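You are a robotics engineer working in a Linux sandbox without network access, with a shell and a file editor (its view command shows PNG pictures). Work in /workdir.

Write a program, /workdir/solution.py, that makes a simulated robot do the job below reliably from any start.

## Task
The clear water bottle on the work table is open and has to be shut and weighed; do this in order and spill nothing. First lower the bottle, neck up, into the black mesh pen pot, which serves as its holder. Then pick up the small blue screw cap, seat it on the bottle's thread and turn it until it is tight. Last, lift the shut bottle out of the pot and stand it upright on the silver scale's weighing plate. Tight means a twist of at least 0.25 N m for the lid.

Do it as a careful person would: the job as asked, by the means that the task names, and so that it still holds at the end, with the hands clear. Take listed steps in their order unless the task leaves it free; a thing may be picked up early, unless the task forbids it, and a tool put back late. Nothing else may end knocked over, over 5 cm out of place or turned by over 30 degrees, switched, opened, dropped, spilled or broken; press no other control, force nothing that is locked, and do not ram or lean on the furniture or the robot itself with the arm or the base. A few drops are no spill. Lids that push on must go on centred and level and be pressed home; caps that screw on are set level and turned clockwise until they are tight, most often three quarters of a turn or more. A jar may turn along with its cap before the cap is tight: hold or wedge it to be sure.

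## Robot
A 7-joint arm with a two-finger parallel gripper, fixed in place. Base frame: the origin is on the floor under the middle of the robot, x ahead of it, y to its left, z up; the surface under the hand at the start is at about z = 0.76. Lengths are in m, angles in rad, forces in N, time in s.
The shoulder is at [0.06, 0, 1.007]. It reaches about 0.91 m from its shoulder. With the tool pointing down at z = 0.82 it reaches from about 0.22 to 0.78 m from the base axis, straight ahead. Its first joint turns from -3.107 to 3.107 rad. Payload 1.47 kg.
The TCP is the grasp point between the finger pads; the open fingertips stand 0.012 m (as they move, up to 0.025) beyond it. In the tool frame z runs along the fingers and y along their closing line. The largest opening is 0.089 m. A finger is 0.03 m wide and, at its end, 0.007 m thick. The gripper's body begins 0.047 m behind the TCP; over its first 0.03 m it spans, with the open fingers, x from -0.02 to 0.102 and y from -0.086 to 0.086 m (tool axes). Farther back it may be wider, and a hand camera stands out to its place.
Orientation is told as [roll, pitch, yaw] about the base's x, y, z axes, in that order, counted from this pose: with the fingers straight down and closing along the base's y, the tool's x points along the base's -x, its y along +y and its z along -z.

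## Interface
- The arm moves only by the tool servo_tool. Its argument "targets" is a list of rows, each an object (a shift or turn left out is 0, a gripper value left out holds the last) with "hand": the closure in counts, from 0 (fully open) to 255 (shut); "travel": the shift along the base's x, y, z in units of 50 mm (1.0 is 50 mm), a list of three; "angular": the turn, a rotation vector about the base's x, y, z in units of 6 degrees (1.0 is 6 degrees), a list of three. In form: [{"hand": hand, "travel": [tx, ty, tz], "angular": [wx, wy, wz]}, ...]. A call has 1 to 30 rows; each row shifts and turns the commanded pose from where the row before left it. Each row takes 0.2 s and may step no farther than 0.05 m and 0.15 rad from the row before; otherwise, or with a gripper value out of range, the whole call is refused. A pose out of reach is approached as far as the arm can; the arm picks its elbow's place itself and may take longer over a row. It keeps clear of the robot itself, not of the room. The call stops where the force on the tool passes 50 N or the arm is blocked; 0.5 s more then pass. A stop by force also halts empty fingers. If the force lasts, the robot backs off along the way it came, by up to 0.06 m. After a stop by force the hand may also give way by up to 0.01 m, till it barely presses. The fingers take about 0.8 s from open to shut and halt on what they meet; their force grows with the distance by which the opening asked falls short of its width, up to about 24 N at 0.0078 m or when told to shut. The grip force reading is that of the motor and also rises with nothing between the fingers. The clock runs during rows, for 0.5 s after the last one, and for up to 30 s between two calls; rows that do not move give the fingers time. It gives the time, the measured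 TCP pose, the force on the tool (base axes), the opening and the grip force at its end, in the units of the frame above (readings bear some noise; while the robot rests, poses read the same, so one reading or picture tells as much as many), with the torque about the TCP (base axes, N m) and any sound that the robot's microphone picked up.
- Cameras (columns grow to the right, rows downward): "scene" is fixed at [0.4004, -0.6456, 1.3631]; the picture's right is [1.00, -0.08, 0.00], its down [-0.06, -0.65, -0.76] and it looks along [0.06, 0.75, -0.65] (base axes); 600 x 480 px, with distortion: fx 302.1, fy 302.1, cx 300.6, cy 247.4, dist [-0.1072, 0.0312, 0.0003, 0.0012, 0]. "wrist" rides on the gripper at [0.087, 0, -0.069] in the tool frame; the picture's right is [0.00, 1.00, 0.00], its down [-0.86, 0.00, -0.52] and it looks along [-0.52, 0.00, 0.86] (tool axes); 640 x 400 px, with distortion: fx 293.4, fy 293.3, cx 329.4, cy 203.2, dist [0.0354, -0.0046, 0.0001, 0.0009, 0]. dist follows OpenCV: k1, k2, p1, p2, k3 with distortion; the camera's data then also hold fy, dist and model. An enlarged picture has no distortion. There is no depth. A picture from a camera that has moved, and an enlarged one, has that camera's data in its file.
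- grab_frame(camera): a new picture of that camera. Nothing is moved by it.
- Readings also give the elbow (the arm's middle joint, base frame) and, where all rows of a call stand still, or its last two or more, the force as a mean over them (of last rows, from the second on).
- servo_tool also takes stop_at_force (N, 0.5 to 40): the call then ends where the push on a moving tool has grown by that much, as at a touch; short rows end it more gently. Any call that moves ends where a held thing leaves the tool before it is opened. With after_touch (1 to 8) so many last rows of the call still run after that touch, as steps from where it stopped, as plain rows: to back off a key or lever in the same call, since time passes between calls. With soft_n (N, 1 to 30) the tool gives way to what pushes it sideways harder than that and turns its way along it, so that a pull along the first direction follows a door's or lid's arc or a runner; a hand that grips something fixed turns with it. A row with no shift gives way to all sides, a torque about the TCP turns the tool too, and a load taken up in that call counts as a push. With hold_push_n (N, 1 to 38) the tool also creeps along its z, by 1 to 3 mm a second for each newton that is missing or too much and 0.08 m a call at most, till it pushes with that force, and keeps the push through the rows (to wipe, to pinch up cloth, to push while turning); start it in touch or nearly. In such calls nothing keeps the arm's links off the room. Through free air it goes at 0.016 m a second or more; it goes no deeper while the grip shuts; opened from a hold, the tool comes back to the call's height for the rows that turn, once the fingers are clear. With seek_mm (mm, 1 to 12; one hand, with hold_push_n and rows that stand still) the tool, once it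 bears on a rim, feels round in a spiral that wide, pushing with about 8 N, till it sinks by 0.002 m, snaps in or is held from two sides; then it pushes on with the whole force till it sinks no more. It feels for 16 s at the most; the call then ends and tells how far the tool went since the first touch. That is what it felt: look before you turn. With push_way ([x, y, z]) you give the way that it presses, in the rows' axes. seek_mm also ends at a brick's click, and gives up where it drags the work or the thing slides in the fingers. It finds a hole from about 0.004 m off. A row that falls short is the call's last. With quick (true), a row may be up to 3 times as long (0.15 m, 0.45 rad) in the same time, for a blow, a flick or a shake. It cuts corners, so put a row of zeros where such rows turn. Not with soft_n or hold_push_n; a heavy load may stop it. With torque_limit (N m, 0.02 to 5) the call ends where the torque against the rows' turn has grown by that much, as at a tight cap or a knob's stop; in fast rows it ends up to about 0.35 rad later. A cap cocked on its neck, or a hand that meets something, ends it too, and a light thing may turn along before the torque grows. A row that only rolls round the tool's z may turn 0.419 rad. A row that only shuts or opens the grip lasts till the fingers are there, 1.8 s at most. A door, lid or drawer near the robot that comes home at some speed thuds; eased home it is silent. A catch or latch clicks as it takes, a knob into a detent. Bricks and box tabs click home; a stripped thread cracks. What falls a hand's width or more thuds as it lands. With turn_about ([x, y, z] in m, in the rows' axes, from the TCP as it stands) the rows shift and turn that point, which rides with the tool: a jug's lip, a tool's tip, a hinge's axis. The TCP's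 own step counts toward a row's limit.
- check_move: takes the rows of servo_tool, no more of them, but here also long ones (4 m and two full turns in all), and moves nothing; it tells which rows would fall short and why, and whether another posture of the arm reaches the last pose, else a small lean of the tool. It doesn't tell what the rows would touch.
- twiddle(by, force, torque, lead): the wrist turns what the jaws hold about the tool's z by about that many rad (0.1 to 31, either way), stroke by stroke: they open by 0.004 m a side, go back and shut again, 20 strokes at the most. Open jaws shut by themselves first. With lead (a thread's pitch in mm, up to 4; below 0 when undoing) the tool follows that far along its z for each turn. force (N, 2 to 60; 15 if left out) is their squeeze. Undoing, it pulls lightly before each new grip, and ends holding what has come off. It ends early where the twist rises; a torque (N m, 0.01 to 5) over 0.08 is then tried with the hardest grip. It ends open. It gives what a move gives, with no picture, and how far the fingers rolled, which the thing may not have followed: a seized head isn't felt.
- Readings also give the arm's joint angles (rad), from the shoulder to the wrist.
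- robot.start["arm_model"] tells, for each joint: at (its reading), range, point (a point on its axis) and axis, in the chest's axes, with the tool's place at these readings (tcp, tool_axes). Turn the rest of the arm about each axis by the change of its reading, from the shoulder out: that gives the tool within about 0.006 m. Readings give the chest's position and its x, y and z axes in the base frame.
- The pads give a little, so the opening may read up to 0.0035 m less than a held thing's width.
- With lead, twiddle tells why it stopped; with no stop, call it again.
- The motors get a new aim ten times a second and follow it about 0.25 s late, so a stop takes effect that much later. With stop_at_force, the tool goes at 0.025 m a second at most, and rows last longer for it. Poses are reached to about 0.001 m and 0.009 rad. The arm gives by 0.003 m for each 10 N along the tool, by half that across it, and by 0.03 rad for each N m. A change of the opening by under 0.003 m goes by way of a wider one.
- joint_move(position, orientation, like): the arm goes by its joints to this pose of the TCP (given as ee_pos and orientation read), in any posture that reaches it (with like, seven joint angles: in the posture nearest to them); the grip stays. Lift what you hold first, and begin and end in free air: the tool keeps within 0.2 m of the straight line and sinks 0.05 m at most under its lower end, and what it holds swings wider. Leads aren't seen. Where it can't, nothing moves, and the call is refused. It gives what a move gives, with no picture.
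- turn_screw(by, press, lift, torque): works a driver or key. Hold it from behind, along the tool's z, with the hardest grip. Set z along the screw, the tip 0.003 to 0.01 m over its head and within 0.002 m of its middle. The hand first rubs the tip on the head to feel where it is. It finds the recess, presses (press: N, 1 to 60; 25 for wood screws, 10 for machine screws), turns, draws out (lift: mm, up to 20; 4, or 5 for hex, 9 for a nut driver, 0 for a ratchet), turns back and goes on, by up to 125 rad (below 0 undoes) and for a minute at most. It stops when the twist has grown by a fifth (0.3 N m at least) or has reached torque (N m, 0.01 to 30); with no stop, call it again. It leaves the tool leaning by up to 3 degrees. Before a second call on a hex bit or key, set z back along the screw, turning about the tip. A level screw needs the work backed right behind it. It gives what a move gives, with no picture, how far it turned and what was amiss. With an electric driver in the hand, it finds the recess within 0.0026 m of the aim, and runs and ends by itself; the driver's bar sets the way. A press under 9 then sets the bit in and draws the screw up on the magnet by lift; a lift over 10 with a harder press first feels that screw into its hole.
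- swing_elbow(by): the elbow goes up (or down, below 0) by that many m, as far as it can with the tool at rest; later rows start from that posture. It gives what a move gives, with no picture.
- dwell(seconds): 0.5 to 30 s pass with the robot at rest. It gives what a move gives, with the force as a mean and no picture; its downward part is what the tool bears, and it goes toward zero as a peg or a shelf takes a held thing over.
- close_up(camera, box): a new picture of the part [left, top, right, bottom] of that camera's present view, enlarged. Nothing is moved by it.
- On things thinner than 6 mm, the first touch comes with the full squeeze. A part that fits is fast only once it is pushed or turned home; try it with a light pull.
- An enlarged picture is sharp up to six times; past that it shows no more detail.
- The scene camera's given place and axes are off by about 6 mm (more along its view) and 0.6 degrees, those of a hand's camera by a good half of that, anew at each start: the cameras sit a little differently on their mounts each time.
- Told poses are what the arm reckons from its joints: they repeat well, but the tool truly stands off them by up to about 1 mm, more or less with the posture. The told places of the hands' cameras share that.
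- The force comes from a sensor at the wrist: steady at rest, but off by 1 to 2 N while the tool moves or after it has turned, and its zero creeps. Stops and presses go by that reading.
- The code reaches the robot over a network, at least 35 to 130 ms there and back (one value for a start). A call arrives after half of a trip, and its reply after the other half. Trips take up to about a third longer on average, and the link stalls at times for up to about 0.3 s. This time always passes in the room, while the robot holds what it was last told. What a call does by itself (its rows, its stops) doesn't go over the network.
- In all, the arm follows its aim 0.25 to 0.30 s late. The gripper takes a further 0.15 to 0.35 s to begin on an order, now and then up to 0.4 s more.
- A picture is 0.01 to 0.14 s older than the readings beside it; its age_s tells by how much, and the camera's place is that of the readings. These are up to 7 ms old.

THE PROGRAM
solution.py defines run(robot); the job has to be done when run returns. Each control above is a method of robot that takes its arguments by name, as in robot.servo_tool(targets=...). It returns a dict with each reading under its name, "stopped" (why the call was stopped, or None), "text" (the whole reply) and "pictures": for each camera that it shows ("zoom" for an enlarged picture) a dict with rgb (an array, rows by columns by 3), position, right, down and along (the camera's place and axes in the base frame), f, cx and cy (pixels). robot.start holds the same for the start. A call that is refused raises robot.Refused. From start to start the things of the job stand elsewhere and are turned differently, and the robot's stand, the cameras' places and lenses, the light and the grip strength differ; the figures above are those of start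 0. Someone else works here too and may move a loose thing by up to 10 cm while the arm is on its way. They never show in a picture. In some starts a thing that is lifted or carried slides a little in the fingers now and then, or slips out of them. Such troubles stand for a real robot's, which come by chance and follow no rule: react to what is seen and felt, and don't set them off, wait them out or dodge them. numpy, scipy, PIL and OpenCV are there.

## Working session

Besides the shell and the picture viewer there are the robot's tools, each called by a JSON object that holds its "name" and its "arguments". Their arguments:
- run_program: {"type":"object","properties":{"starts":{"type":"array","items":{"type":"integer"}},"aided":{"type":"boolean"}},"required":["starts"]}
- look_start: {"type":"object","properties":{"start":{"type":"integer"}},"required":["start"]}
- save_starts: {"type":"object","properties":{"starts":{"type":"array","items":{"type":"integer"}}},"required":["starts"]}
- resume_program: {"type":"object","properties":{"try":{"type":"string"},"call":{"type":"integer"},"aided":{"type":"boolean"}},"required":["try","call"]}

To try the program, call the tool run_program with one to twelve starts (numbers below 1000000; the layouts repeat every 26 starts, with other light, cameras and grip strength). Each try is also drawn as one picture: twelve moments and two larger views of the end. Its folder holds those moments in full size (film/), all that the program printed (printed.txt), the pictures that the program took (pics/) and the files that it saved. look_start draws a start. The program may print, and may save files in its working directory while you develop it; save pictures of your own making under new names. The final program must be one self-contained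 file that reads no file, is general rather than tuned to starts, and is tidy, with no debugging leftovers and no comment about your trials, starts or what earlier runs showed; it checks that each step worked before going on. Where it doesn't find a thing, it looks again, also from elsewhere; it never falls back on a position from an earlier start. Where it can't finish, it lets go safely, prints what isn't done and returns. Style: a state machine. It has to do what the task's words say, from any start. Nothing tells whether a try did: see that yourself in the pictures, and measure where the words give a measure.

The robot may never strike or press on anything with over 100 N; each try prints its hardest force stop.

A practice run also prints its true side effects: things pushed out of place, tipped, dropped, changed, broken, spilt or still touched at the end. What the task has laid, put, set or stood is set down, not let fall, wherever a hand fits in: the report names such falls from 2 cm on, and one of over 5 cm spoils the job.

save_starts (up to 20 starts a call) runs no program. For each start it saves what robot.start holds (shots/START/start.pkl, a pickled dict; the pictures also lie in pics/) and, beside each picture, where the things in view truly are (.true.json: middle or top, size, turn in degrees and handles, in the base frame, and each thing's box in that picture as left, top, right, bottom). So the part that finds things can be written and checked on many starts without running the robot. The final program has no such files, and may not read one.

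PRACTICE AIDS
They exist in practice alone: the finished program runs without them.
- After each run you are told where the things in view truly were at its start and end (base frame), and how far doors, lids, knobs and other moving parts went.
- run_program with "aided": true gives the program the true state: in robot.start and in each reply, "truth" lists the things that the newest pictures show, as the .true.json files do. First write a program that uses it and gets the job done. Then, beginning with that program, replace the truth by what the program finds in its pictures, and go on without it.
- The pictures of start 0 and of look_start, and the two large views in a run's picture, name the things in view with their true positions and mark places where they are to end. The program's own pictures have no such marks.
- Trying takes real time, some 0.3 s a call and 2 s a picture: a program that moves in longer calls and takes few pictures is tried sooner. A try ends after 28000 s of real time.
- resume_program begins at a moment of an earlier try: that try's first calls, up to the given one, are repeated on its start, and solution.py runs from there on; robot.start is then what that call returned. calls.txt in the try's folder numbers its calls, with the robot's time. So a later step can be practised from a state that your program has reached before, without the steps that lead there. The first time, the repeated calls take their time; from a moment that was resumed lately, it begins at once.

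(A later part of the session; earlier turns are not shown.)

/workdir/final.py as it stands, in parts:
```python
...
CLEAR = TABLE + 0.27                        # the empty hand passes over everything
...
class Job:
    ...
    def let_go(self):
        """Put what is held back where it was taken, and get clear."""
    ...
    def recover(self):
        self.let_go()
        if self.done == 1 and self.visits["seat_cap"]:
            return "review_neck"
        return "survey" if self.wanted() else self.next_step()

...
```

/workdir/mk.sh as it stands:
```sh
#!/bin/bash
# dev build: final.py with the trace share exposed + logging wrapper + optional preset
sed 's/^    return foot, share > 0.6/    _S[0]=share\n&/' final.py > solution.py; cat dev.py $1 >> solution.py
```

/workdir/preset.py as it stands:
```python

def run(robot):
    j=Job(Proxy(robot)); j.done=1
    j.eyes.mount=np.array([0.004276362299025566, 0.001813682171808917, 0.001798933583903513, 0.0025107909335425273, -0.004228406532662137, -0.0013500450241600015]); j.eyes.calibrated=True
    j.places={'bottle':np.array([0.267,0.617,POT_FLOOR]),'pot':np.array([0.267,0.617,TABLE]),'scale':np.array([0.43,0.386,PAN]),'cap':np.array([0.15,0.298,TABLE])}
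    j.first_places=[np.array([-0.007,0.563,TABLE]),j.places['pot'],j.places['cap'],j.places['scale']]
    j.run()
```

```bash
cd /workdir && sed -n 620,1194p final.py
```

```text
        self.lean = 0.0             # the lean of the tool that keeps it upright
        self.home = None            # the pose in which it was taken
        self.empty_push = 0.0       # the force reading just before it was taken
        self.cap_seen = None        # the cap's foot as the camera saw it at the grip, in the tool frame
        self.slide = None           # how far it has slid in the fingers since
        self.cap_place = None       # the cap's lower edge, once it sits on the neck
        self.turned = 0.0           # how far it has been turned there
        self.twist_tests = 0        # how often it has been tested for tightness
        self.visits = Counter()

    def run(self):
        state = "survey"
        while state != "end":
            self.visits[state] += 1
            if self.visits[state] > self.MOST_VISITS * (3 if state in ("survey", "recover", "review_neck") else 1):
                break
            try:
                state = getattr(self, state)()
            except (Setback, self.robot.Refused) as setback:
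                print(f"{state}: {setback}")
                state = "recover"
        self.finish()

    def finish(self):
        try:
            self.let_go()
        except (Setback, self.robot.Refused) as setback:
            print(f"could not get clear: {setback}")
        if self.done < len(self.STEPS):
            print("Not done: " + "; ".join(self.STEPS[self.done:]) + ".")
        else:
            print("Done: the bottle is shut tight and stands on the scale.")

    # -- finding things

    def wanted(self):
        """The things whose places the rest of the job needs from a survey."""
        return {0: (BOTTLE, POT, CAP, SCALE), 1: (CAP,), 4: (SHUT_BOTTLE, SCALE)}.get(self.done, ())

    def note(self, view, kinds, best):
        for kind in kinds:
            for score, foot in self.eyes.spot(view, kind, at_height(SHOULDER, kind.base), 0.96):
                ruled_out = score < 1 and any(gap(foot, place) < 0.03 for place in self.not_at[kind.name])
                if score > best.get(kind.name, (0.6, None))[0] and not ruled_out:
                    best[kind.name] = score, foot

    def survey(self):
        """Look over the table from above, from one place after another, till all is seen."""
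        kinds, best = self.wanted(), {}
        hints = list(self.places.values())
        if not hints:
            rough = {}
            for picture in self.robot.start["pictures"].values():
                self.note(View(picture), (POT, CAP, SCALE), rough)
            hints = [foot for score, foot in rough.values() if score > 1] or [self.arm.position]
        middle = np.clip(np.mean([azimuth(hint) for hint in hints]), -1.0, 1.2)
        posed = False
        for radius, z, lean in ((0.38, 1.28, 0.62), (0.46, 1.22, 0.9), (0.36, 1.18, 0.3)):
            for aside in (0, 0.35, -0.35, -0.7, 0.7):
                heading = np.clip(middle + aside, -1.3, 1.55)
                pose = at_height(SHOULDER + radius * level(heading), z), tool_axes(heading, lean)
                posed = posed or self.arm.repose(*pose)
                if not self.arm.is_at(*pose):
                    self.arm.approach(*pose)
                self.note(self.eyes.look(), kinds, best)
                sure = all(score > 1 for score, _ in best.values())
                if len(best) == len(kinds) and (aside == 0.7 or aside and sure):
                    self.places.update({name: foot for name, (_, foot) in best.items()})
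                    for name in best.keys() - {POT.name, SCALE.name}:
                        self.places[name] = self.footing(self.places[name])
                    self.first_places = self.first_places or list(self.places.values())
                    return self.next_step()
        missing = [kind.name for kind in kinds if kind.name not in best]
        raise Setback("not found: " + ", ".join(missing))

    def footing(self, place):
        """That place, at the height of what a thing stands on there."""
        for kind, radius, z in ((POT, 0.03, POT_FLOOR), (SCALE, 0.085, PAN)):
            if gap(place, self.places[kind.name]) < radius:
                return at_height(place, z)
        return at_height(place, TABLE)

    def next_step(self):
        if not self.eyes.calibrated:
            return "calibrate"
        return ("take_bottle", "take_cap", "run_down", "tighten", "take_shut_bottle")[self.done]

    def find(self, kind, poses_for):
        """Measure a thing from the poses that its last place suggests, following it if it has moved."""
        for _ in range(4):
            last = self.places[kind.name]
            for pose in filter(lambda pose: in_reach(*pose), poses_for(last)):
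                self.arm.approach(*pose, speed=0.12 if self.held else 0.16)
                foot = self.eyes.measure(kind, last)
                if foot is not None:
                    break
            else:
                self.not_at[kind.name].append(last)
                raise Setback(f"the {kind.name} is not where it was")
            foot = self.places[kind.name] = at_height(foot, last[2])
            if gap(foot, last) < 0.015:
                return foot
        raise Setback(f"the {kind.name} does not keep its place")

    def inspect(self, kind, farther=0.0):
        """Find a thing from close by, with the empty hand."""
        def poses_for(foot):
            for distance, roll in ((0.13, 0), (0.22, 0.7), (0.22, -0.7)):
                position, axes = pointing(middle_of(kind, foot), distance + farther)
                yield position, axes @ turn(roll * UP)
        return self.find(kind, poses_for)

    def beside(self, kind, aside):
        """Find a thing past the carried bottle, which is held about that far to its side."""
        def poses_for(foot):
            radius = gap(foot, SHOULDER)
            side = np.copysign(aside, azimuth(self.arm.position) - azimuth(foot))
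            for share, outward, higher in ((1, 0.025, 0), (1.3, 0, 0), (-1, 0.025, 0), (1, -0.05, 0.06)):
                heading = azimuth(foot) + share * side / radius
                yield self.holding_at(at_height(SHOULDER + (radius + outward) * level(heading), CARRY + higher))
        return self.find(kind, poses_for)

    def calibrate(self):
        """Look at the bottle's ring from several sides to learn how the camera sits on the hand."""
        foot, sightings = self.inspect(BOTTLE), []
        for distance, roll in ((0.21, 0), (0.11, -1.4), (0.11, 1.4), (0.11, 0)):
            position, axes = pointing(middle_of(BOTTLE, foot), distance)
            self.arm.approach(position, axes @ turn(roll * UP))
            seen = self.eyes.measure(BOTTLE, foot)
            if seen is not None:
                sightings.append((self.eyes.zoom, middle_of(BOTTLE, seen)))
        if len(sightings) < 3:
            raise Setback("the bottle's ring is not seen well")
        self.eyes.calibrate(sightings)
        return self.next_step()

    # -- holding things

    def holding_at(self, foot, swivel=0.0, extra_lean=0.0):
        """The pose that has the held thing's foot at that place."""
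        return placing(self.held_foot, foot, tool_axes(azimuth(foot) + swivel, self.lean + extra_lean))

    def take(self, name, foot, lean, widths):
        """Shut the fingers on a thing and check its width."""
        self.empty_push = self.arm.push()
        self.held, self.lean, self.home = name, lean, (self.arm.position, self.arm.axes)
        position, axes = self.arm.measured()
        self.held_foot = axes.T @ (foot - position)
        if not widths[0] < self.arm.hand(SHUT) < widths[1]:
            self.release()
            raise Setback(f"the {name} is not between the fingers")

    def release(self):
        self.arm.hand(AROUND)
        self.held = None
        self.arm.rise(self.arm.position[2] + 0.04, speed=0.06)
        self.arm.rise(hand=OPEN)

    def bears_bottle(self):
        return self.arm.push() < self.empty_push - 2.0

    def set_down(self, z):
        """Lower the held thing till it rests, on a surface at about that height or above it.

        Returns by how much its foot is higher than that.
        """
        height = self.arm.point(self.held_foot)[2] - z
        for _ in range(5):
            touched = self.arm.lower(height + 0.008)
            before, height = height, self.arm.point(self.held_foot)[2] - z
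            if not touched or height < 0.003 or before - height < 0.001:
                break
        return height

    def let_go(self):
        """Put what is held back where it was taken, and get clear."""
        if self.held and self.arm.reading["opening"] > 0.02:
            position, axes = self.home
            rest = (position + axes @ self.held_foot)[2]
            lifted = position + UP * (0.25 if self.held == CAP.name else CARRY - rest)
            for aside in (0, 0.1, -0.1):
                place = lifted + aside * level(azimuth(position) + np.pi / 2)
                if gap(self.arm.position, place) > 0.01:
                    self.arm.rise(place[2])
                    self.arm.swing(place, axes, speed=0.12)
                if self.set_down(min(rest, TABLE)) < 0.03:
                    break
        if self.held or self.arm.reading["opening"] < 0.08:
            self.release()
        self.arm.rise(CLEAR + 0.05)

    def recover(self):
        self.let_go()
        if self.done == 1 and self.visits["seat_cap"]:
            return "review_neck"
        return "survey" if self.wanted() else self.next_step()

    def take_by_neck(self, kind, goal):
        """Grip the bottle at its neck, with a lean that reaches the goal too, and lift it."""
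        foot = self.inspect(kind)
        beyond = goal + 0.04 * level(azimuth(goal))
        lean = least_lean([at_height(place, CARRY + NECK_GRIP) for place in (foot, beyond)])
        tips = np.array([-0.012 * np.sin(lean), 0, FINGERTIP])

        def over(foot, height):
            return placing(tips, foot + UP * (NECK_GRIP + height), tool_axes(azimuth(foot), lean))

        foot = self.find(kind, lambda foot: [over(foot, 0.06)])
        self.arm.line(*over(foot, 0.035), hand=AROUND)
        if self.arm.lower(0.035, force=4.0):
            raise Setback("the fingers met something on the way to the neck")
        self.take(kind.name, foot, lean, NECK_WIDTHS)
        self.arm.shift(0.015 * UP, speed=0.03)
        if not self.bears_bottle():
            raise Setback("the bottle did not come up with the hand")
        self.arm.shift((CARRY - self.arm.point(self.held_foot)[2]) * UP, speed=0.06)

    # -- the bottle goes into the pot

    def take_bottle(self):
        self.take_by_neck(BOTTLE, self.places[POT.name])
        return "into_pot"

    def into_pot(self):
        for outward in (0, 0.003, -0.003, 0.006, -0.006):
            pot = self.beside(POT, 0.12)
            over = at_height(pot + outward * level(azimuth(pot)), CARRY)
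            self.arm.swing(*self.holding_at(over), speed=0.08)
            if self.set_down(POT_FLOOR) < 0.03:
                break
            self.arm.line(*self.holding_at(over), speed=0.05)
        else:
            raise Setback("the bottle does not go into the pot")
        self.release()
        self.places[BOTTLE.name] = at_height(pot, POT_FLOOR)
        foot = self.inspect(BOTTLE)
        if any(score > 1 and gap(seen, foot) > 0.03 for score, seen in self.eyes.spot(self.eyes.look(), POT, pot)):
            raise Setback("the bottle does not stand in the pot")
        self.done = 1
        return "take_cap"

    # -- the cap goes on

    def screwing_lean(self):
        top = self.places[BOTTLE.name] + UP * (LIP + 0.02)
        return least_lean([top], swivel=0.6)

    def half_stroke(self):
        """How far the tool can swivel to either side over the bottle."""
        top = self.places[BOTTLE.name] + UP * LIP
        for swivel in (1.2, 0.9):
            if in_reach(*placing(FINGERTIP * UP, top, tool_axes(azimuth(top) + swivel, self.lean))):
                return swivel
        return 0.6

    def room(self, poses):
        """How far the hand keeps from the bottle and the scale in these poses, up to an ample 0.03 m."""
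        bottle, pan = self.places[BOTTLE.name] + UP * LIP, self.places[SCALE.name]
        return min(min(clearance(*pose, bottle, POT_RADIUS), clearance(*pose, pan, SCALE_RADIUS) + 0.015, 0.03)
                   for pose in poses)

    def cap_grip(self, foot, top, leans):
        """The room, pose and lean of the best way to hold the cap at a place; None if there is none."""
        options = []
        for lean in leans:
            x = -FINGER_HALF_WIDTH * np.sin(lean)
            height = 0.002 + (x + FINGER_HALF_WIDTH) * np.sin(lean)
            for swivel in swivels_across(foot, top, 135):
                position, axes = placing(np.array([x, 0, FINGERTIP]), foot + height * UP,
                                         tool_axes(azimuth(foot) + swivel, lean))
                room = self.room([(position, axes)])
                if room > 0 and all(in_reach(position + UP * rise, axes) for rise in (0, 0.06, 0.12, 0.25)):
                    options.append((room - 0.003 * abs(swivel) - 0.05 * lean, (position, axes), lean))
        return max(options, key=lambda option: option[0], default=None)

    def tipping(self, foot, top):
        """The room and heading of the best way to tip the cap over at a place; None if there is none."""
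        options = []
        for swivel in swivels_across(foot, top, 75):
            heading = azimuth(foot) + swivel
            poses = [placing(FINGERTIP * UP, foot + rise * UP, tool_axes(heading, lean))
                     for lean in np.linspace(*TIPPING_LEANS, 5) for rise in (0.005, 0.04)]
            if self.room(poses) > 0.01 and all(in_reach(*pose) for pose in poses):
                options.append((self.room(poses) - 0.003 * abs(swivel), heading))
        return max(options, default=None)

    def reach_for_cap(self, plan):
        """Hover over the cap and take a last look. Returns its foot, and the pose and lean to grip it."""
        for _ in range(4):
            foot = self.places[CAP.name]
            way = plan(foot, self.eyes.cap_top)
            if way is None:
                raise Setback("the hand cannot get at the cap")
            _, (position, axes), lean = way
            self.arm.rise()
            self.arm.swing(at_height(position, CLEAR), axes, hand=AROUND)
            self.arm.line(position + 0.05 * UP, speed=0.14)
            seen = self.eyes.measure(CAP, foot)
            if seen is None:
                raise Setback("the cap is not where it was")
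            moved = (seen - foot) * FLAT
            self.places[CAP.name] = foot + moved
            if np.linalg.norm(moved) < 0.008:
                return foot + moved, (position + moved, axes), lean
        raise Setback("the cap does not keep its place")

    def grip_cap(self, leans):
        foot, (position, _), lean = self.reach_for_cap(lambda foot, top: self.cap_grip(foot, top, leans))
        self.arm.line(position + 0.02 * UP)
        if self.arm.lower(0.02, force=4.0):
            raise Setback("the fingers met something on the way to the cap")
        self.take(CAP.name, foot, lean, CAP_WIDTHS)

    def take_cap(self):
        foot, top = self.inspect(CAP), self.eyes.cap_top
        if top[2] < 1:
            return "tip_cap" if self.tipping(foot, top) else "move_cap"
        leans = self.screwing_lean() + np.radians([0, 6, 12])
        if not self.cap_grip(foot, top, leans):
            return "move_cap"
        self.grip_cap(leans)
        self.cap_seen, self.slide = self.see_held_cap(), np.zeros(3)
        self.arm.shift(0.03 * UP, speed=0.05)
        self.carry_inward()
        self.arm.rise(CLEAR + 0.02)
        return "seat_cap"

    def carry_inward(self):
        """Bring the cap near the bottle while it is low, so as not to raise it by the table's edge."""
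        way = (self.places[BOTTLE.name] - self.arm.position) * FLAT
        share = 1 - HAND_ROOM / np.linalg.norm(way)
        if share > 0.05 and in_reach(self.arm.position + share * way, self.arm.axes):
            self.arm.shift(share * way)

    def move_cap(self):
        """Take the cap from a cramped place and put it where the hand has room."""
        self.grip_cap(np.linspace(0, TIPPING_LEANS[1], 12))
        options = []
        for first, second in combinations(self.first_places, 2):
            for share in (0.2, 0.35, 0.5, 0.65, 0.8):
                place = at_height(first + share * (second - first), TABLE)
                tipping = self.tipping(place, UP)
                grip = tipping and self.cap_grip(place, level(tipping[1]), [self.lean])
                if grip and gap(place, self.places[SCALE.name]) > SCALE_RADIUS + 0.05:
                    options.append((grip[0] + tipping[0] - 0.02 * gap(place, self.arm.position), place, grip[1]))
        if not options:
            raise Setback("there is no free place for the cap")
        _, self.places[CAP.name], self.home = max(options, key=lambda option: option[0])
        self.let_go()
        return "take_cap"

    def tip_cap(self):
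        """Give the cap a quarter turn: from upturned onto its side, or from there to lie top up.

        The wrist may fall a little short at the steep lean; the next look tells how the cap lies.
        """
        def plan(foot, top):
            way = self.tipping(foot, top)
            return way and (way[0], placing(FINGERTIP * UP, foot, tool_axes(way[1], 0)), 0)

        foot, (_, axes), _ = self.reach_for_cap(plan)
        lying, backward = not self.eyes.cap_top[2], self.eyes.cap_top @ axes[:, 0] < -0.5
        first, last = (axes @ turn([0, lean, 0]) for lean in TIPPING_LEANS[::-1 if backward else 1])
        pinch = np.array([-0.003, 0, FINGERTIP - 0.004] if lying and not backward else [0.003, 0, FINGERTIP - 0.0005])
        above = foot + 0.03 * UP
        self.arm.line(*placing(pinch, above, axes), pivot=pinch)
        self.arm.line(*placing(pinch, above, first), pivot=pinch)
        with suppress(OutOfReach):
            self.arm.lower(0.03 - (CAP_RADIUS if lying else CAP_HEIGHT / 2), force=4.0)
        if not CAP_WIDTHS[0] < self.arm.hand(SHUT) < CAP_WIDTHS[1]:
            raise Setback("the cap is not between the fingers")
        self.arm.line(*placing(pinch, above, first), speed=0.05)
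        with suppress(OutOfReach):
            self.arm.line(*placing(pinch, above, last), pivot=pinch)
        with suppress(OutOfReach):
            self.arm.lower(0.03)
        self.arm.hand(LOOSE)
        self.arm.shift(0.05 * UP, hand=AROUND)
        self.arm.line(self.arm.position, axes)
        return "recover"

    def see_held_cap(self):
        """Where the camera sees the cap's foot, in the tool frame."""
        zoom = self.eyes.enlarge(self.eyes.look(), CAP, self.arm.point(self.held_foot))
        traces = [trace(zoom, CAP, self.arm.point(self.held_foot) + slid * UP, 0.004)
                  for slid in (-0.008, -0.004, 0, 0.004, 0.008)]
        caps = [cap for cap, fits in traces if fits]
        if not caps:
            raise Setback("the cap is not seen in the fingers")
        position, axes = self.arm.measured()
        return axes.T @ (np.median(caps, axis=0) - position)

    def line_up(self, swivel):
        """Hold the cap next to the neck and see if it has slid. Returns the bottle's foot."""
        def poses_for(foot):
            axes = tool_axes(azimuth(foot) + swivel, self.lean)
            for back, up in ((0.045, 0.02), (0.06, 0.05)):
                yield placing(self.held_foot, foot + UP * (LIP + up) - back * level(azimuth(foot) + swivel), axes)

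        foot = self.find(BOTTLE, poses_for)
        more = self.see_held_cap() - self.cap_seen - self.slide
        if np.linalg.norm(more) > 0.001:
            self.held_foot, self.slide = self.held_foot + more, self.slide + more
        return foot

    def seat_cap(self):
        """Hook the tilted cap over the lip, level it, and feel whether it sinks onto the neck."""
        swivel, tilt = self.half_stroke(), np.radians(14)
        foot = self.line_up(swivel)
        heading = azimuth(foot) + swivel
        offset = SEATING_OFFSETS[(self.visits["seat_cap"] - 1) % len(SEATING_OFFSETS)]
        lip = foot + UP * LIP + offset * level(heading)
        poses = [(self.arm.position, self.arm.axes)]
        for ahead, up, extra, speed in ((-0.004, 0.014, tilt, 0.05), (-0.004, 0.0005, tilt, 0.015),
                                        (0.002, 0.0005, tilt, 0.008), (0.002, -0.003, 0, 0.008),
                                        (0, -0.0035, 0, 0.008)):
            pose = placing(self.held_foot, lip + ahead * level(heading) + up * UP,
                           tool_axes(heading, self.lean + extra))
            poses += self.arm.leg(poses[-1], pose, speed, 0.25, self.held_foot) + [pose]
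        self.arm.follow(poses[1:])
        self.arm.lower(0.009)
        self.cap_place = self.arm.point(self.held_foot)
        if self.cap_place[2] - foot[2] > (CAP_SEATED + LIP) / 2:
            self.arm.shift(0.03 * UP, speed=0.04)
            return "seat_cap"
        self.held = None
        return "start_thread"

    def review_neck(self):
        """After a setback, see whether the cap has stayed on the neck, and else where the bottle is."""
        foot = self.places[BOTTLE.name]
        self.arm.approach(*pointing(middle_of(SHUT_BOTTLE, foot), 0.13))
        discs = self.eyes.spot(self.eyes.look(), SHUT_BOTTLE, foot)
        if any(score > 1.7 and gap(seen, foot) < 0.015 for score, seen in discs):   # a cap below looks smaller
            self.cap_place = foot + UP * CAP_SEATED
            self.arm.swing(*self.holding_at(self.cap_place + 0.04 * UP, self.half_stroke()), hand=AROUND)
            return "start_thread"
        with suppress(Setback):
            self.inspect(BOTTLE)
        return "survey"

    def stroke(self, **guards):
        """Grip the cap, turn it clockwise under a light push, and loosen the fingers. True if a guard ended it."""
        swivel, cap, depth = self.half_stroke(), self.cap_place, 0.008
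        self.arm.line(*self.holding_at(cap, swivel), pivot=self.held_foot)
        if not CAP_WIDTHS[0] < self.arm.hand(SHUT) < CAP_WIDTHS[1]:
            raise Setback("the cap is not between the fingers")
        zero = self.arm.reading["contact_force"][2]
        self.arm.line(*self.holding_at(cap - depth * UP, swivel), speed=0.02)
        depth *= np.clip(LIGHT_PUSH / max(self.arm.reading["contact_force"][2] - zero, 1), 0.8, 2.2)
        self.arm.line(*self.holding_at(cap - depth * UP, swivel), speed=0.02)
        before = self.arm.measured()[1]
        ended = self.arm.follow(
            [self.holding_at(cap - (depth + 2 * k * swivel * THREAD_LEAD) * UP, swivel * (1 - 2 * k))
             for k in eased(row_count(0, 2 * swivel, 1, 0.4))], **guards)
        self.turned -= turn_between(before, self.arm.measured()[1])[2]
        self.cap_place = at_height(cap, self.arm.point(self.held_foot)[2])
        self.arm.line(*placing(self.held_foot, self.cap_place, self.arm.axes), speed=0.02)
        self.arm.hand(LOOSE)
        return ended

    def start_thread(self):
        """Give the seated cap a first turn, and feel whether the bottle then hangs from it."""
        self.stroke(torque_limit=2 * SNUG)
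        self.empty_push = self.arm.push()
        self.arm.hand(SHUT)
        self.arm.shift(0.006 * UP, speed=0.02)
        if not self.bears_bottle():
            self.held, self.turned = CAP.name, 0.0
            self.arm.shift(0.03 * UP, speed=0.04)
            return "seat_cap"
        self.arm.lower(0.012)
        self.arm.hand(LOOSE)
        self.held_foot, self.done = self.held_foot - self.slide, 2
        self.places[SHUT_BOTTLE.name] = self.places[BOTTLE.name]
        return "run_down"

    def run_down(self):
        """Run the cap down its thread, stroke by stroke, till it is snug."""
        for _ in range(10):
            snug = self.stroke(torque_limit=SNUG)
            if self.turned > 6.3 or (snug and self.turned > 4.1):
                break
        self.release()
        self.done = 3
        return "tighten"

    def tighten(self):
        """Press the fingertips on the cap, which brakes the bottle in the pot, and turn it tight."""
        foot = self.inspect(SHUT_BOTTLE)
        lean = least_lean([foot + UP * (CAP_TOP + 0.015)], swivel=0.3)
        tips = np.array([-0.014 if lean else 0, 0, FINGERTIP])
        top = foot + UP * CAP_TOP
        self.arm.swing(*placing(tips, top + 0.015 * UP, tool_axes(azimuth(foot) + 0.25, lean)), hand=ON_TOP)
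        self.arm.hand(ON_TOP)
        self.arm.lower(0.008)
        zero, no_twist = self.arm.push(), self.arm.twist()
        if not self.arm.lower(0.016) or abs(self.arm.point(tips)[2] - top[2]) > 0.004:
            raise Setback("the fingertips did not find the top of the cap")
        position, axes = self.arm.position, self.arm.axes
        share = self.bear_down(tips, top, axes, zero) / HARD_PUSH
        give, bend = (self.arm.position - position) / share, turn_between(axes, self.arm.axes) / share

        def pressing(load, angle):
            spin = turn(-angle * UP)
            return top + spin @ (position - top) + load * give, turn(load * bend) @ spin @ axes

        def wind(first, last, **guards):
            loads, start = np.linspace(share, 1, 5), first + 0.004     # the first row tells the way of the turn
            angles = np.linspace(start, last, row_count(0, last - first, 1, 0.14) + 1)
            return self.arm.follow([pressing(load, start) for load in loads]
                                   + [pressing(1, angle) for angle in (start, *angles, last, last)]
                                   + [pressing(load, last) for load in loads[-2::-1]], **guards)

        wind(0, 0.36)
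        self.arm.push()
        left_over = np.clip(self.arm.twist() - no_twist, -0.05, 0.12)
        self.twist_tests += 1
        if wind(0.36, 0.56, torque_limit=float(TIGHT + TWIST_MARGIN / self.twist_tests - left_over)):
            self.done = 4
        self.lift_off()
        return self.next_step()

    def bear_down(self, tips, top, axes, zero):
        """Press moderately, correcting the arm's drift under the load. Returns the push."""
        for _ in range(6):
            position, now = self.arm.measured()
            push = self.arm.reading["contact_force"][2] - zero
            deeper = min(0.009, 0.0008 * (26 - push), 0.028 - np.linalg.norm(position - self.arm.position))
            drift, bend = (top - self.arm.point(tips)) * FLAT, turn_between(now, axes)
            if deeper < 0.002 and np.linalg.norm(drift) < 0.0008 and np.linalg.norm(bend) < 0.006:
                break
            target = self.arm.position + self.arm.axes @ tips + drift - deeper * UP
            self.arm.line(*placing(tips, target, turn(bend) @ self.arm.axes), speed=0.02, pivot=tips)
        push = self.arm.push() - zero
        if push < 15:
            raise Setback("the fingertips do not bear on the cap")
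        return push

    def lift_off(self):
        """Raise the fingertips from the cap; the robot may take that for a lost hold and stop."""
        position, axes = self.arm.measured()
        try:
            self.arm.line(position + 0.012 * UP, axes, speed=0.04)
        except Slip:
            self.arm.line(position + 0.012 * UP, axes, speed=0.04)
        self.arm.rise(hand=OPEN)

    # -- the bottle is weighed

    def take_shut_bottle(self):
        self.take_by_neck(SHUT_BOTTLE, self.places[SCALE.name])
        return "onto_scale"

    def onto_scale(self):
        pan = self.beside(SCALE, 0.15)
        self.arm.swing(*self.holding_at(at_height(pan, CARRY)), speed=0.12)
        self.arm.line(*self.holding_at(pan + 0.04 * UP), speed=0.08)
        if not -0.006 < self.set_down(PAN) < 0.025:
            raise Setback("the bottle did not come to rest on the pan")
        self.release()
        self.places[SHUT_BOTTLE.name] = pan
        return "check"

    def check(self):
        """See that the bottle stands upright on the middle of the pan."""
        foot = self.inspect(SHUT_BOTTLE)
        if gap(foot, self.inspect(SCALE, farther=0.2)) > 0.03:
            raise Setback("the bottle does not stand on the middle of the pan")
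        self.done = 5
        return "end"


def run(robot):
    Job(robot).run()
```

```bash
cd /workdir && cat dev.py; cut -c1-260 runs/050_start3004/log.txt | sed 's/ o=\[[^]]*\]//' | head -120
```

```text
# ======== dev wrapper
import builtins, pickle, time
np.set_printoptions(precision=4,suppress=True,linewidth=200)
_L=open('log.txt','w',buffering=1)
_S=[0]
def log(*a): builtins.print(*a,file=_L)
def print(*a): builtins.print(*a); log('PRINT',*a)
class Proxy:
    def __init__(s,r): s.r=r; s.start=r.start; s.Refused=r.Refused; s.n=0; s.truth={}; s.see(r.start)
    def see(s,r):
        ch=[]
        for t in r.get('truth') or []:
            if t['name'] in ('water bottle','pen pot','lid','kitchen scale pan'):
                v=(t.get('centre',t.get('top')),t.get('yaw'),t.get('tilt'))
                if s.truth.get(t['name'])!=v: ch.append(f"{t['name'][-6:]} {v[0]} y{v[1]} t{v[2]}")
                s.truth[t['name']]=v
        if ch: log('      TRUE',' ; '.join(ch))
    def __getattr__(s,name):
        def f(**kw):
            s.n+=1; r=getattr(s.r,name)(**kw)
            if 'clock' in r:
                o={k:v for k,v in kw.items() if k in('stop_at_force','torque_limit')}
                ex=[l[:100] for l in r['text'].split('\n') if l.startswith(('stopped','out of','sound','the micro','heard')) or 'thud' in l or 'click' in l]
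                log(f"  {s.n} {name[:5]} n{len(kw.get('targets',[]))} {o or ''} t={r['clock']:.0f} p={np.array(r['ee_pos'])} o={np.round(r['orientation'],3)} F={np.array(r['contact_force'])} T={np.array(r['torque'])} w={r['opening']} g={r['gripper_force']}",*ex)
            s.see(r); return r
        return f
def _wrap(cls,name,fmt):
    old=getattr(cls,name) if cls else globals()[name]
    def f(*a,**k):
        r=old(*a,**k); fmt(a,r); return r
    if cls: setattr(cls,name,f)
    else: globals()[name]=f
_wrap(None,'trace',lambda a,r: log(f'    trace {a[1].name} guess {a[2]} -> {r[0]} share {r[1]:.2f} {_S[0]:.2f}'))
_wrap(None,'trace_lying_cap',lambda a,r: log('    lying',r))
_wrap(Eyes,'calibrate',lambda a,r: log('    mount',a[0].mount*1000))
_wrap(Eyes,'spot',lambda a,r: log(f'    spot {a[2].name}',*[f'{s:.2f}@{np.round(p[:2],3)}' for s,p in r[:2]]))
_wrap(Job,'see_held_cap',lambda a,r: log('    held cap seen',r*1000,'believed',a[0].held_foot*1000))
for _n in 'survey calibrate take_bottle into_pot take_cap move_cap tip_cap seat_cap review_neck start_thread run_down tighten take_shut_bottle onto_scale check recover'.split():
    def _mk(n,old):
        def f(self): log('STATE',n); return old(self)
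        return f
    setattr(Job,_n,_mk(_n,getattr(Job,_n)))
def run(robot):
    Job(Proxy(robot)).run()
      TRUE bottle [0.267, 0.616, 0.87] y-123.0 t0 ; en pot [0.267, 0.619, 0.809] y120.0 t0 ; le pan [0.43, 0.386, 0.778] y0.0 tNone ; lid [0.226, 0.566, 0.766] y157.0 t180
STATE survey
  1 joint n0  t=91 p=[0.2176 0.345  1.2802] F=[-0.3  0.2  0.4] T=[-0.04 -0.01 -0.04] w=0.0884 g=0.0
    spot cap 1.55@[0.226 0.566] 0.16@[0.276 0.714]
  3 servo n5  t=93 p=[0.0885 0.3784 1.2799] F=[0. 0. 0.] T=[ 0.01  0.01 -0.01] w=0.0884 g=0.0
    spot cap 1.66@[0.226 0.57 ] 0.17@[0.332 0.704]
STATE take_cap
  5 servo n11  t=97 p=[0.2262 0.5698 1.0304] F=[-0.2  0.4  0.6] T=[-0.05 -0.03 -0.04] w=0.0884 g=0.1
    spot cap 1.09@[0.224 0.566] 0.19@[0.308 0.594]
    trace cap guess [0.224 0.566 0.76 ] -> [0.2249 0.5662 0.76  ] share 0.00 0.50
    trace cap guess [0.224 0.566 0.76 ] -> [0.225  0.5673 0.7601] share 1.00 0.65
STATE move_cap
  8 servo n11  t=100 p=[0.2155 0.5576 1.0299] F=[ 0.1 -0.1  0.1] T=[0.04 0.04 0.02] w=0.0543 g=0.0
  9 servo n7  t=102 p=[0.2157 0.5581 0.8391] F=[-0.4  0.   0.6] T=[-0.03  0.05 -0.02] w=0.0543 g=0.1
    spot cap 1.66@[0.225 0.567] 0.15@[0.287 0.665]
    trace cap guess [0.225  0.5673 0.76  ] -> [0.2258 0.5674 0.7619] share 1.00 0.75
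    trace cap guess [0.225  0.5673 0.76  ] -> [0.2252 0.567  0.761 ] share 1.00 1.00
  12 servo n2  t=103 p=[0.2158 0.5583 0.8085] F=[-0.1 -0.3  0.3] T=[0.04 0.02 0.03] w=0.0543 g=0.1
  13 servo n3 {'stop_at_force': 4.0} t=105 p=[0.2158 0.5582 0.7887] F=[-0.3  0.1  0.4] T=[-0.04  0.01 -0.05] w=0.0543 g=0.0
  14 dwell n0  t=106 p=[0.2158 0.5577 0.7886] F=[ 0.1  0.2 -0.1] T=[-0.01  0.01  0.01] w=0.0543 g=0.0
  15 servo n1  t=108 p=[0.2158 0.5577 0.7886] F=[0.2 0.2 0.3] T=[-0.01  0.01  0.01] w=0.0316 g=27.4
      TRUE lid [0.226, 0.566, 0.767] y157.0 t180
  16 servo n13  t=111 p=[0.2157 0.5579 1.0385] F=[ 0.   0.1 -0.3] T=[ 0.01 -0.02 -0.01] w=0.0312 g=27.8
      TRUE lid [0.226, 0.567, 1.016] y150.0 t176
  17 servo n8  t=114 p=[0.08   0.5139 1.0389] F=[-0.1  0.2  0.3] T=[-0.05 -0.01 -0.03] w=0.0312 g=28.1
      TRUE lid [0.081, 0.527, 1.017] y-166.0 t175
  18 servo n26 {'stop_at_force': 3.0} t=124 p=[0.0798 0.5138 0.7902] F=[-0.1 -0.3  1.4] T=[-0.04 -0.02 -0.02] w=0.0312 g=27.9 stopped in row 26: the force on the tool changed by as much as was asked; the commanded pose now lie
      TRUE lid [0.08, 0.527, 0.768] y-166.0 t176
  19 servo n1  t=126 p=[0.0798 0.5138 0.7901] F=[-0.3  0.   0.1] T=[-0.02 -0.03 -0.04] w=0.054 g=0.2
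      TRUE lid [0.08, 0.527, 0.766] y-166.0 t180
  20 servo n4  t=127 p=[0.0804 0.5139 0.8298] F=[-0.2  0.2 -0.3] T=[ 0.01 -0.03 -0.04] w=0.054 g=0.0
  21 servo n10  t=130 p=[0.081  0.5139 1.0303] F=[0. 0. 0.] T=[-0.03 -0.02  0.  ] w=0.0888 g=0.0
  22 servo n3  t=131 p=[0.0803 0.514  1.079 ] F=[ 0.   0.3 -0.4] T=[ 0.    0.   -0.02] w=0.0888 g=0.0
STATE take_cap
  23 servo n9  t=134 p=[0.0811 0.5262 1.0338] F=[-0.3  0.5  0.2] T=[-0.11 -0.03 -0.03] w=0.0888 g=0.1 out of reach, approached as far as the arm can: row 9 (row 9: joint 6 at its end (1 is at the should
    spot cap 1.51@[0.078 0.528] 0.26@[0.268 0.612]
    trace cap guess [0.0784 0.5276 0.76  ] -> [0.0794 0.5254 0.7596] share 1.00 0.73
    trace cap guess [0.0784 0.5276 0.76  ] -> [0.0796 0.5275 0.7604] share 1.00 1.00
STATE tip_cap
  26 servo n2  t=135 p=[0.0803 0.5255 1.0325] F=[-0.3  0.8 -0.4] T=[-0.16 -0.06 -0.02] w=0.054 g=0.0
  27 servo n2  t=136 p=[0.0801 0.5242 1.0304] F=[-0.6  0.5 -0.1] T=[-0.11 -0.09 -0.02] w=0.054 g=0.1
  28 servo n2  t=137 p=[0.08   0.5227 1.0299] F=[-0.5  0.5  0. ] T=[-0.11 -0.06 -0.01] w=0.054 g=0.1
  29 servo n2  t=138 p=[0.0798 0.5217 1.0284] F=[-0.4  0.4 -0.1] T=[-0.1  -0.04 -0.03] w=0.054 g=0.0
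PRINT tip_cap: the arm does not reach its pose
STATE recover
  30 servo n1  t=139 p=[0.0798 0.5218 1.0282] F=[-0.3  0.4 -0.1] T=[-0.09 -0.04 -0.02] w=0.054 g=0.1
  31 servo n4  t=140 p=[0.0797 0.5197 1.0345] F=[-0.6  0.4  0.1] T=[-0.1  -0.09 -0.01] w=0.054 g=0.1 out of reach, approached as far as the arm can: row 2 (row 2: joint 6, 7 at its end (1 is at the sho
PRINT recover: a pose is out of reach
STATE recover
  32 servo n1  t=141 p=[0.0801 0.5197 1.0345] F=[-0.6  0.2 -0.3] T=[-0.06 -0.1  -0.03] w=0.054 g=0.2
  33 servo n4  t=142 p=[0.0801 0.5171 1.041 ] F=[-0.1  0.4 -0.5] T=[-0.08 -0.02 -0.03] w=0.054 g=0.0 out of reach, approached as far as the arm can: row 2 (row 2: joint 6, 7 at its end (1 is at the sho
PRINT recover: a pose is out of reach
STATE recover
  34 servo n1  t=143 p=[0.08   0.5171 1.041 ] F=[-0.4  0.5 -0.3] T=[-0.1  -0.05 -0.04] w=0.054 g=0.1
  35 servo n4  t=144 p=[0.0795 0.5154 1.0469] F=[-0.5  0.4 -0.2] T=[-0.09 -0.09 -0.02] w=0.054 g=0.1 out of reach, approached as far as the arm can: row 2 (row 2: joint 6, 7 at its end (1 is at the sho
PRINT recover: a pose is out of reach
STATE recover
  36 servo n1  t=145 p=[0.0795 0.5154 1.0471] F=[-0.4  0.4 -0.3] T=[-0.09 -0.07 -0.02] w=0.054 g=0.1
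  37 servo n4  t=146 p=[0.0795 0.5147 1.0503] F=[-0.6  0.5 -0.4] T=[-0.11 -0.09 -0.02] w=0.054 g=0.0 out of reach, approached as far as the arm can: row 1 (row 1: joint 6, 7 at its end (1 is at the sho
PRINT recover: a pose is out of reach
STATE recover
  38 servo n1  t=147 p=[0.0795 0.5146 1.0503] F=[-0.3  0.5 -0.4] T=[-0.11 -0.05 -0.02] w=0.054 g=0.2
  39 servo n4  t=148 p=[0.0791 0.5133 1.0538] F=[-0.7  0.3 -0.1] T=[-0.08 -0.11 -0.02] w=0.054 g=0.1 out of reach, approached as far as the arm can: row 1 (row 1: joint 6, 7 at its end (1 is at the sho
PRINT recover: a pose is out of reach
STATE recover
  40 servo n1  t=148 p=[0.0791 0.5134 1.0537] F=[-0.6  0.4 -0.1] T=[-0.1  -0.1  -0.03] w=0.054 g=0.1
  41 servo n4  t=149 p=[0.0798 0.5121 1.0567] F=[-0.5  0.5  0. ] T=[-0.12 -0.08 -0.02] w=0.054 g=0.0 out of reach, approached as far as the arm can: row 1 (row 1: joint 6, 7 at its end (1 is at the sho
PRINT recover: a pose is out of reach
STATE recover
  42 servo n1  t=150 p=[0.0799 0.5121 1.0567] F=[-0.3  0.4  0.1] T=[-0.1  -0.05 -0.02] w=0.054 g=0.1
  43 servo n4  t=151 p=[0.0799 0.511  1.06  ] F=[-0.6  0.5 -0.1] T=[-0.11 -0.09 -0.03] w=0.054 g=0.0 out of reach, approached as far as the arm can: row 1 (row 1: joint 6, 7 at its end (1 is at the sho
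PRINT recover: a pose is out of reach
STATE recover
  44 servo n1  t=152 p=[0.0799 0.5111 1.0597] F=[-0.4  0.5 -0.1] T=[-0.12 -0.07 -0.03] w=0.054 g=0.0
  45 servo n4  t=153 p=[0.08   0.5101 1.0625] F=[-0.7  0.5 -0.2] T=[-0.12 -0.11 -0.03] w=0.054 g=0.1 out of reach, approached as far as the arm can: row 1 (row 1: joint 6, 7 at its end (1 is at the sho
PRINT recover: a pose is out of reach
STATE recover
  46 servo n1  t=154 p=[0.0799 0.5101 1.0628] F=[-0.6  0.7 -0.1] T=[-0.14 -0.09 -0.02] w=0.054 g=0.0
  47 servo n4  t=154 p=[0.0797 0.5089 1.0659] F=[-0.5  0.4 -0.4] T=[-0.09 -0.07 -0.02] w=0.054 g=0.1 out of reach, approached as far as the arm can: row 1 (row 1: joint 6, 7 at its end (1 is at the sho
PRINT recover: a pose is out of reach
STATE recover
  48 servo n1  t=155 p=[0.0796 0.5089 1.0658] F=[-0.5  0.5 -0.1] T=[-0.11 -0.07 -0.03] w=0.054 g=0.0
  49 servo n4  t=156 p=[0.0795 0.5079 1.0689] F=[-0.6  0.7  0.2] T=[-0.14 -0.1  -0.04] w=0.054 g=0.0 out of reach, approached as far as the arm can: row 1 (row 1: joint 6, 7 at its end (1 is at the sho
PRINT recover: a pose is out of reach
STATE recover
  50 servo n1  t=157 p=[0.0796 0.508  1.0689] F=[-0.3  0.4 -0.2] T=[-0.08 -0.04 -0.02] w=0.054 g=0.1
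  51 servo n4  t=158 p=[0.0797 0.5067 1.0723] F=[-0.5  0.2 -0.2] T=[-0.06 -0.09 -0.02] w=0.054 g=0.1 out of reach, approached as far as the arm can: row 1 (row 1: joint 6, 7 at its end (1 is at the sho
PRINT recover: a pose is out of reach
STATE recover
  52 servo n1  t=159 p=[0.0798 0.5068 1.0722] F=[-0.3  0.6 -0.4] T=[-0.12 -0.05 -0.02] w=0.054 g=0.1
  53 servo n4  t=160 p=[0.0787 0.5064 1.0756] F=[-0.9  0.2  0.1] T=[-0.08 -0.13 -0.02] w=0.054 g=0.1 out of reach, approached as far as the arm can: row 1 (row 1: joint 6, 7 at its end (1 is at the sho
PRINT recover: a pose is out of reach
STATE recover
  54 servo n1  t=161 p=[0.0795 0.5064 1.0752] F=[-0.5  0.5 -0.3] T=[-0.11 -0.08 -0.02] w=0.054 g=0.1
  55 servo n4  t=162 p=[0.0791 0.5049 1.0786] F=[-0.5  0.4 -0.2] T=[-0.08 -0.07 -0.02] w=0.054 g=0.0 out of reach, approached as far as the arm can: row 1 (row 1: joint 6, 7 at its end (1 is at the sho
PRINT recover: a pose is out of reach
STATE recover
  56 servo n1  t=162 p=[0.0793 0.5047 1.0776] F=[-0.8  0.5 -0.2] T=[-0.1  -0.12 -0.02] w=0.054 g=0.1
  57 servo n4  t=163 p=[0.0797 0.5034 1.0815] F=[-0.2  0.2 -0.4] T=[-0.07 -0.04  0.  ] w=0.054 g=0.1 out of reach, approached as far as the arm can: row 1 (row 1: joint 6, 7 at its end (1 is at the sho
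PRINT recover: a pose is out of reach
STATE recover
  58 servo n1  t=164 p=[0.0798 0.5035 1.0812] F=[-0.3  0.5 -0.3] T=[-0.11 -0.04  0.  ] w=0.054 g=0.0
  59 servo n4  t=165 p=[0.0795 0.5025 1.0823] F=[-0.6  0.3 -0.5] T=[-0.07 -0.1  -0.01] w=0.054 g=0.1 out of reach, approached as far as the arm can: row 1 (row 1: joint 6, 7 at its end (1 is at the sho
PRINT recover: a pose is out of reach
STATE recover
  60 servo n1  t=166 p=[0.0795 0.5026 1.0822] F=[-0.6  0.3 -0.2] T=[-0.07 -0.09 -0.02] w=0.054 g=0.0
  61 servo n4  t=167 p=[0.0794 0.5017 1.0833] F=[-0.7  0.5 -0.5] T=[-0.11 -0.11 -0.04] w=0.054 g=0.0 out of reach, approached as far as the arm can: row 1 (row 1: joint 6, 7 at its end (1 is at the sho
PRINT recover: a pose is out of reach
STATE recover
  62 servo n1  t=168 p=[0.0794 0.5017 1.0832] F=[-0.7  0.7 -0.3] T=[-0.14 -0.11 -0.03] w=0.054 g=0.0
  63 servo n4  t=168 p=[0.0793 0.5004 1.0854] F=[-0.5  0.5 -0.3] T=[-0.11 -0.06 -0.02] w=0.054 g=0.0 out of reach, approached as far as the arm can: row 1 (row 1: joint 6, 7 at its end (1 is at the sho
PRINT recover: a pose is out of reach
STATE recover
  64 servo n1  t=169 p=[0.0792 0.5004 1.0856] F=[-0.4  0.3 -0.6] T=[-0.06 -0.07 -0.02] w=0.054 g=0.1
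  65 servo n4  t=170 p=[0.0789 0.4993 1.0867] F=[-0.5  0.3 -0.5] T=[-0.07 -0.07  0.  ] w=0.054 g=0.1 out of reach, approached as far as the arm can: row 1 (row 1: joint 6, 7 at its end (1 is at the sho
PRINT recover: a pose is out of reach
STATE recover
  66 servo n1  t=171 p=[0.0789 0.4993 1.0865] F=[-0.5  0.3 -0.4] T=[-0.07 -0.08 -0.02] w=0.054 g=0.1
  67 servo n4  t=172 p=[0.0787 0.4983 1.0875] F=[-0.5  0.4 -0.4] T=[-0.09 -0.08 -0.01] w=0.054 g=0.1 out of reach, approached as far as the arm can: row 1 (row 1: joint 6, 7 at its end (1 is at the sho
PRINT recover: a pose is out of reach
```

```bash
cd /workdir && python - <<'E'
s=open('final.py').read()
old='''    def recover(self):
        self.let_go()
        if self.done == 1'''
new='''    def recover(self):
        """Get clear and take stock. High up, a joint at its end is left to the survey's change of posture."""
        try:
            self.let_go()
        except OutOfReach:
            if self.held or self.arm.position[2] < CLEAR - 0.01:
                raise
        if self.done == 1'''
assert s.count(old)==1
s=s.replace(old,new)
old='''        self.let_go()
        return "take_cap"
'''
new='''        self.let_go()
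        return "survey"
'''
assert s.count(old)==1
s=s.replace(old,new)
open('final.py','w').write(s)
E
./mk.sh preset.py && python -c "import ast;ast.parse(open('solution.py').read())" && diff final.py final_v7.py
```

```text
812,817c812
<         """Get clear and take stock. High up, a joint at its end is left to the survey's change of posture."""
<         try:
<             self.let_go()
<         except OutOfReach:
<             if self.held or self.arm.position[2] < CLEAR - 0.01:
<                 raise
---
>         self.let_go()
961c956
<         self.grip_cap(np.linspace(0, TIPPING_LEANS[1], 12))
---
>         self.grip_cap(np.radians(np.arange(0, 46, 5)))
974c969
<         return "survey"
---
>         return "take_cap"
```

{"name": "resume_program", "arguments": {"try": "049_start3004", "call": 71, "aided": true}}

```text
start 3004: the program ran to its end; ended at 351 s after 173 calls; force stops 0; side effects: none; picture: runs/051_start3004/film.png
truly, at the start (base frame, m): water bottle middle [-0.007, 0.563, 0.866], turned -97.0 degrees; pen pot middle [0.267, 0.619, 0.809], turned 120.0 degrees; kitchen scale pan top [0.43, 0.386, 0.778], turned 0.0 degrees; lid middle [0.15, 0.298, 0.766], turned 0.0 degrees; kraft box right lip tab middle [-0.043, 0.631, 0.821], turned to 90.0 degrees (shut 90.0, open 0.0); kraft box right lid flap middle [-0.038, 0.677, 0.827], turned to 77.0 degrees (shut 90.0, open 0.0); kraft box lid lip middle [-0.13, 0.615, 0.824], turned to 79.0 degrees (shut 90.0, open 0.0); kraft box right side wall middle [-0.044, 0.678, 0.801], turned to 90.0 degrees (shut 90.0, open 0.0); kraft box front wall middle [-0.13, 0.621, 0.801], turned to 90.5 degrees (shut 90.0, open 0.0); kraft box lid middle [-0.13, 0.677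, 0.843], turned to 90.6 degrees (shut 90.0, open 0.0)
truly, at the end (base frame, m): water bottle middle [0.431, 0.39, 0.884], turned 173.0 degrees; pen pot middle [0.267, 0.62, 0.809], turned 118.0 degrees; lid middle [0.431, 0.39, 0.988], turned -81.0 degrees; kitchen scale middle [0.43, 0.368, 0.769], turned 0.0 degrees; kitchen scale tare button middle [0.485, 0.282, 0.779], slid to -0.0 (shut 0.0, open 0.002); top blank left front flap middle [0.688, 0.556, 0.783], turned to -0.0 degrees (shut 90.0, open 0.0); third blank left front flap middle [0.687, 0.557, 0.781], turned to -0.0 degrees (shut 90.0, open 0.0); twenty-ninth blank left front flap middle [0.667, 0.548, 0.761], turned to 0.0 degrees (shut 90.0, open 0.0); eleventh blank left front flap middle [0.68, 0.557, 0.775], turned to -0.0 degrees (shut 90.0, open 0.0); nineteenth blank left front flap middle [0.673, 0.557, 0.769], turned to -0.0 degrees (shut 90.0, open 0.0); seventh blank left front flap middle [0.685, 0.558, 0.778], turned to -0.0 degrees (shut 90.0, open 0.0); twenty-sixth blank left front flap middle [0.666, 0.556, 0.763], turned to 0.0 degrees (shut 90.0, open 0.0); fifteenth blank left front flap middle [0.678, 0.558, 0.772], turned to -0.0 degrees (shut 90.0, open 0.0); twenty-second blank left front flap middle [0.67, 0.558, 0.767], turned to -0.0 degrees (shut 90.0, open 0.0)
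truly, parts that move: kraft box right lip tab turns from 90 (shut) to 0 (open) degrees: 90 at the start, 90 to 90 on the way, 90 at the end; kraft box right lid flap turns from 90 (shut) to 0 (open) degrees: 77 at the start, 77 to 77 on the way, 77 at the end; kraft box lid lip turns from 90 (shut) to 0 (open) degrees: 79 at the start, 79 to 79 on the way, 79 at the end; kraft box right side wall turns from 90 (shut) to 0 (open) degrees: 90 at the start, 90 to 90 on the way, 90 at the end; kraft box front wall turns from 90 (shut) to 0 (open) degrees: 90.5 at the start, 90.5 to 90.5 on the way, 90.5 at the end; kraft box lid turns from 90 (shut) to 0 (open) degrees: 90.6 at the start, 90.6 to 90.6 on the way, 90.6 at the end; kraft box right back flap turns from 90 (shut) to 0 (open) degrees: 94 at the start, 94 to 94 on the way, 94 at the end; kraft box right front flap turns from 90 (shut) to 0 (open) degrees: 90 at the start, 90 to 90 on the way, 90 at the end
Done: the bottle is shut tight and stands on the scale.
```

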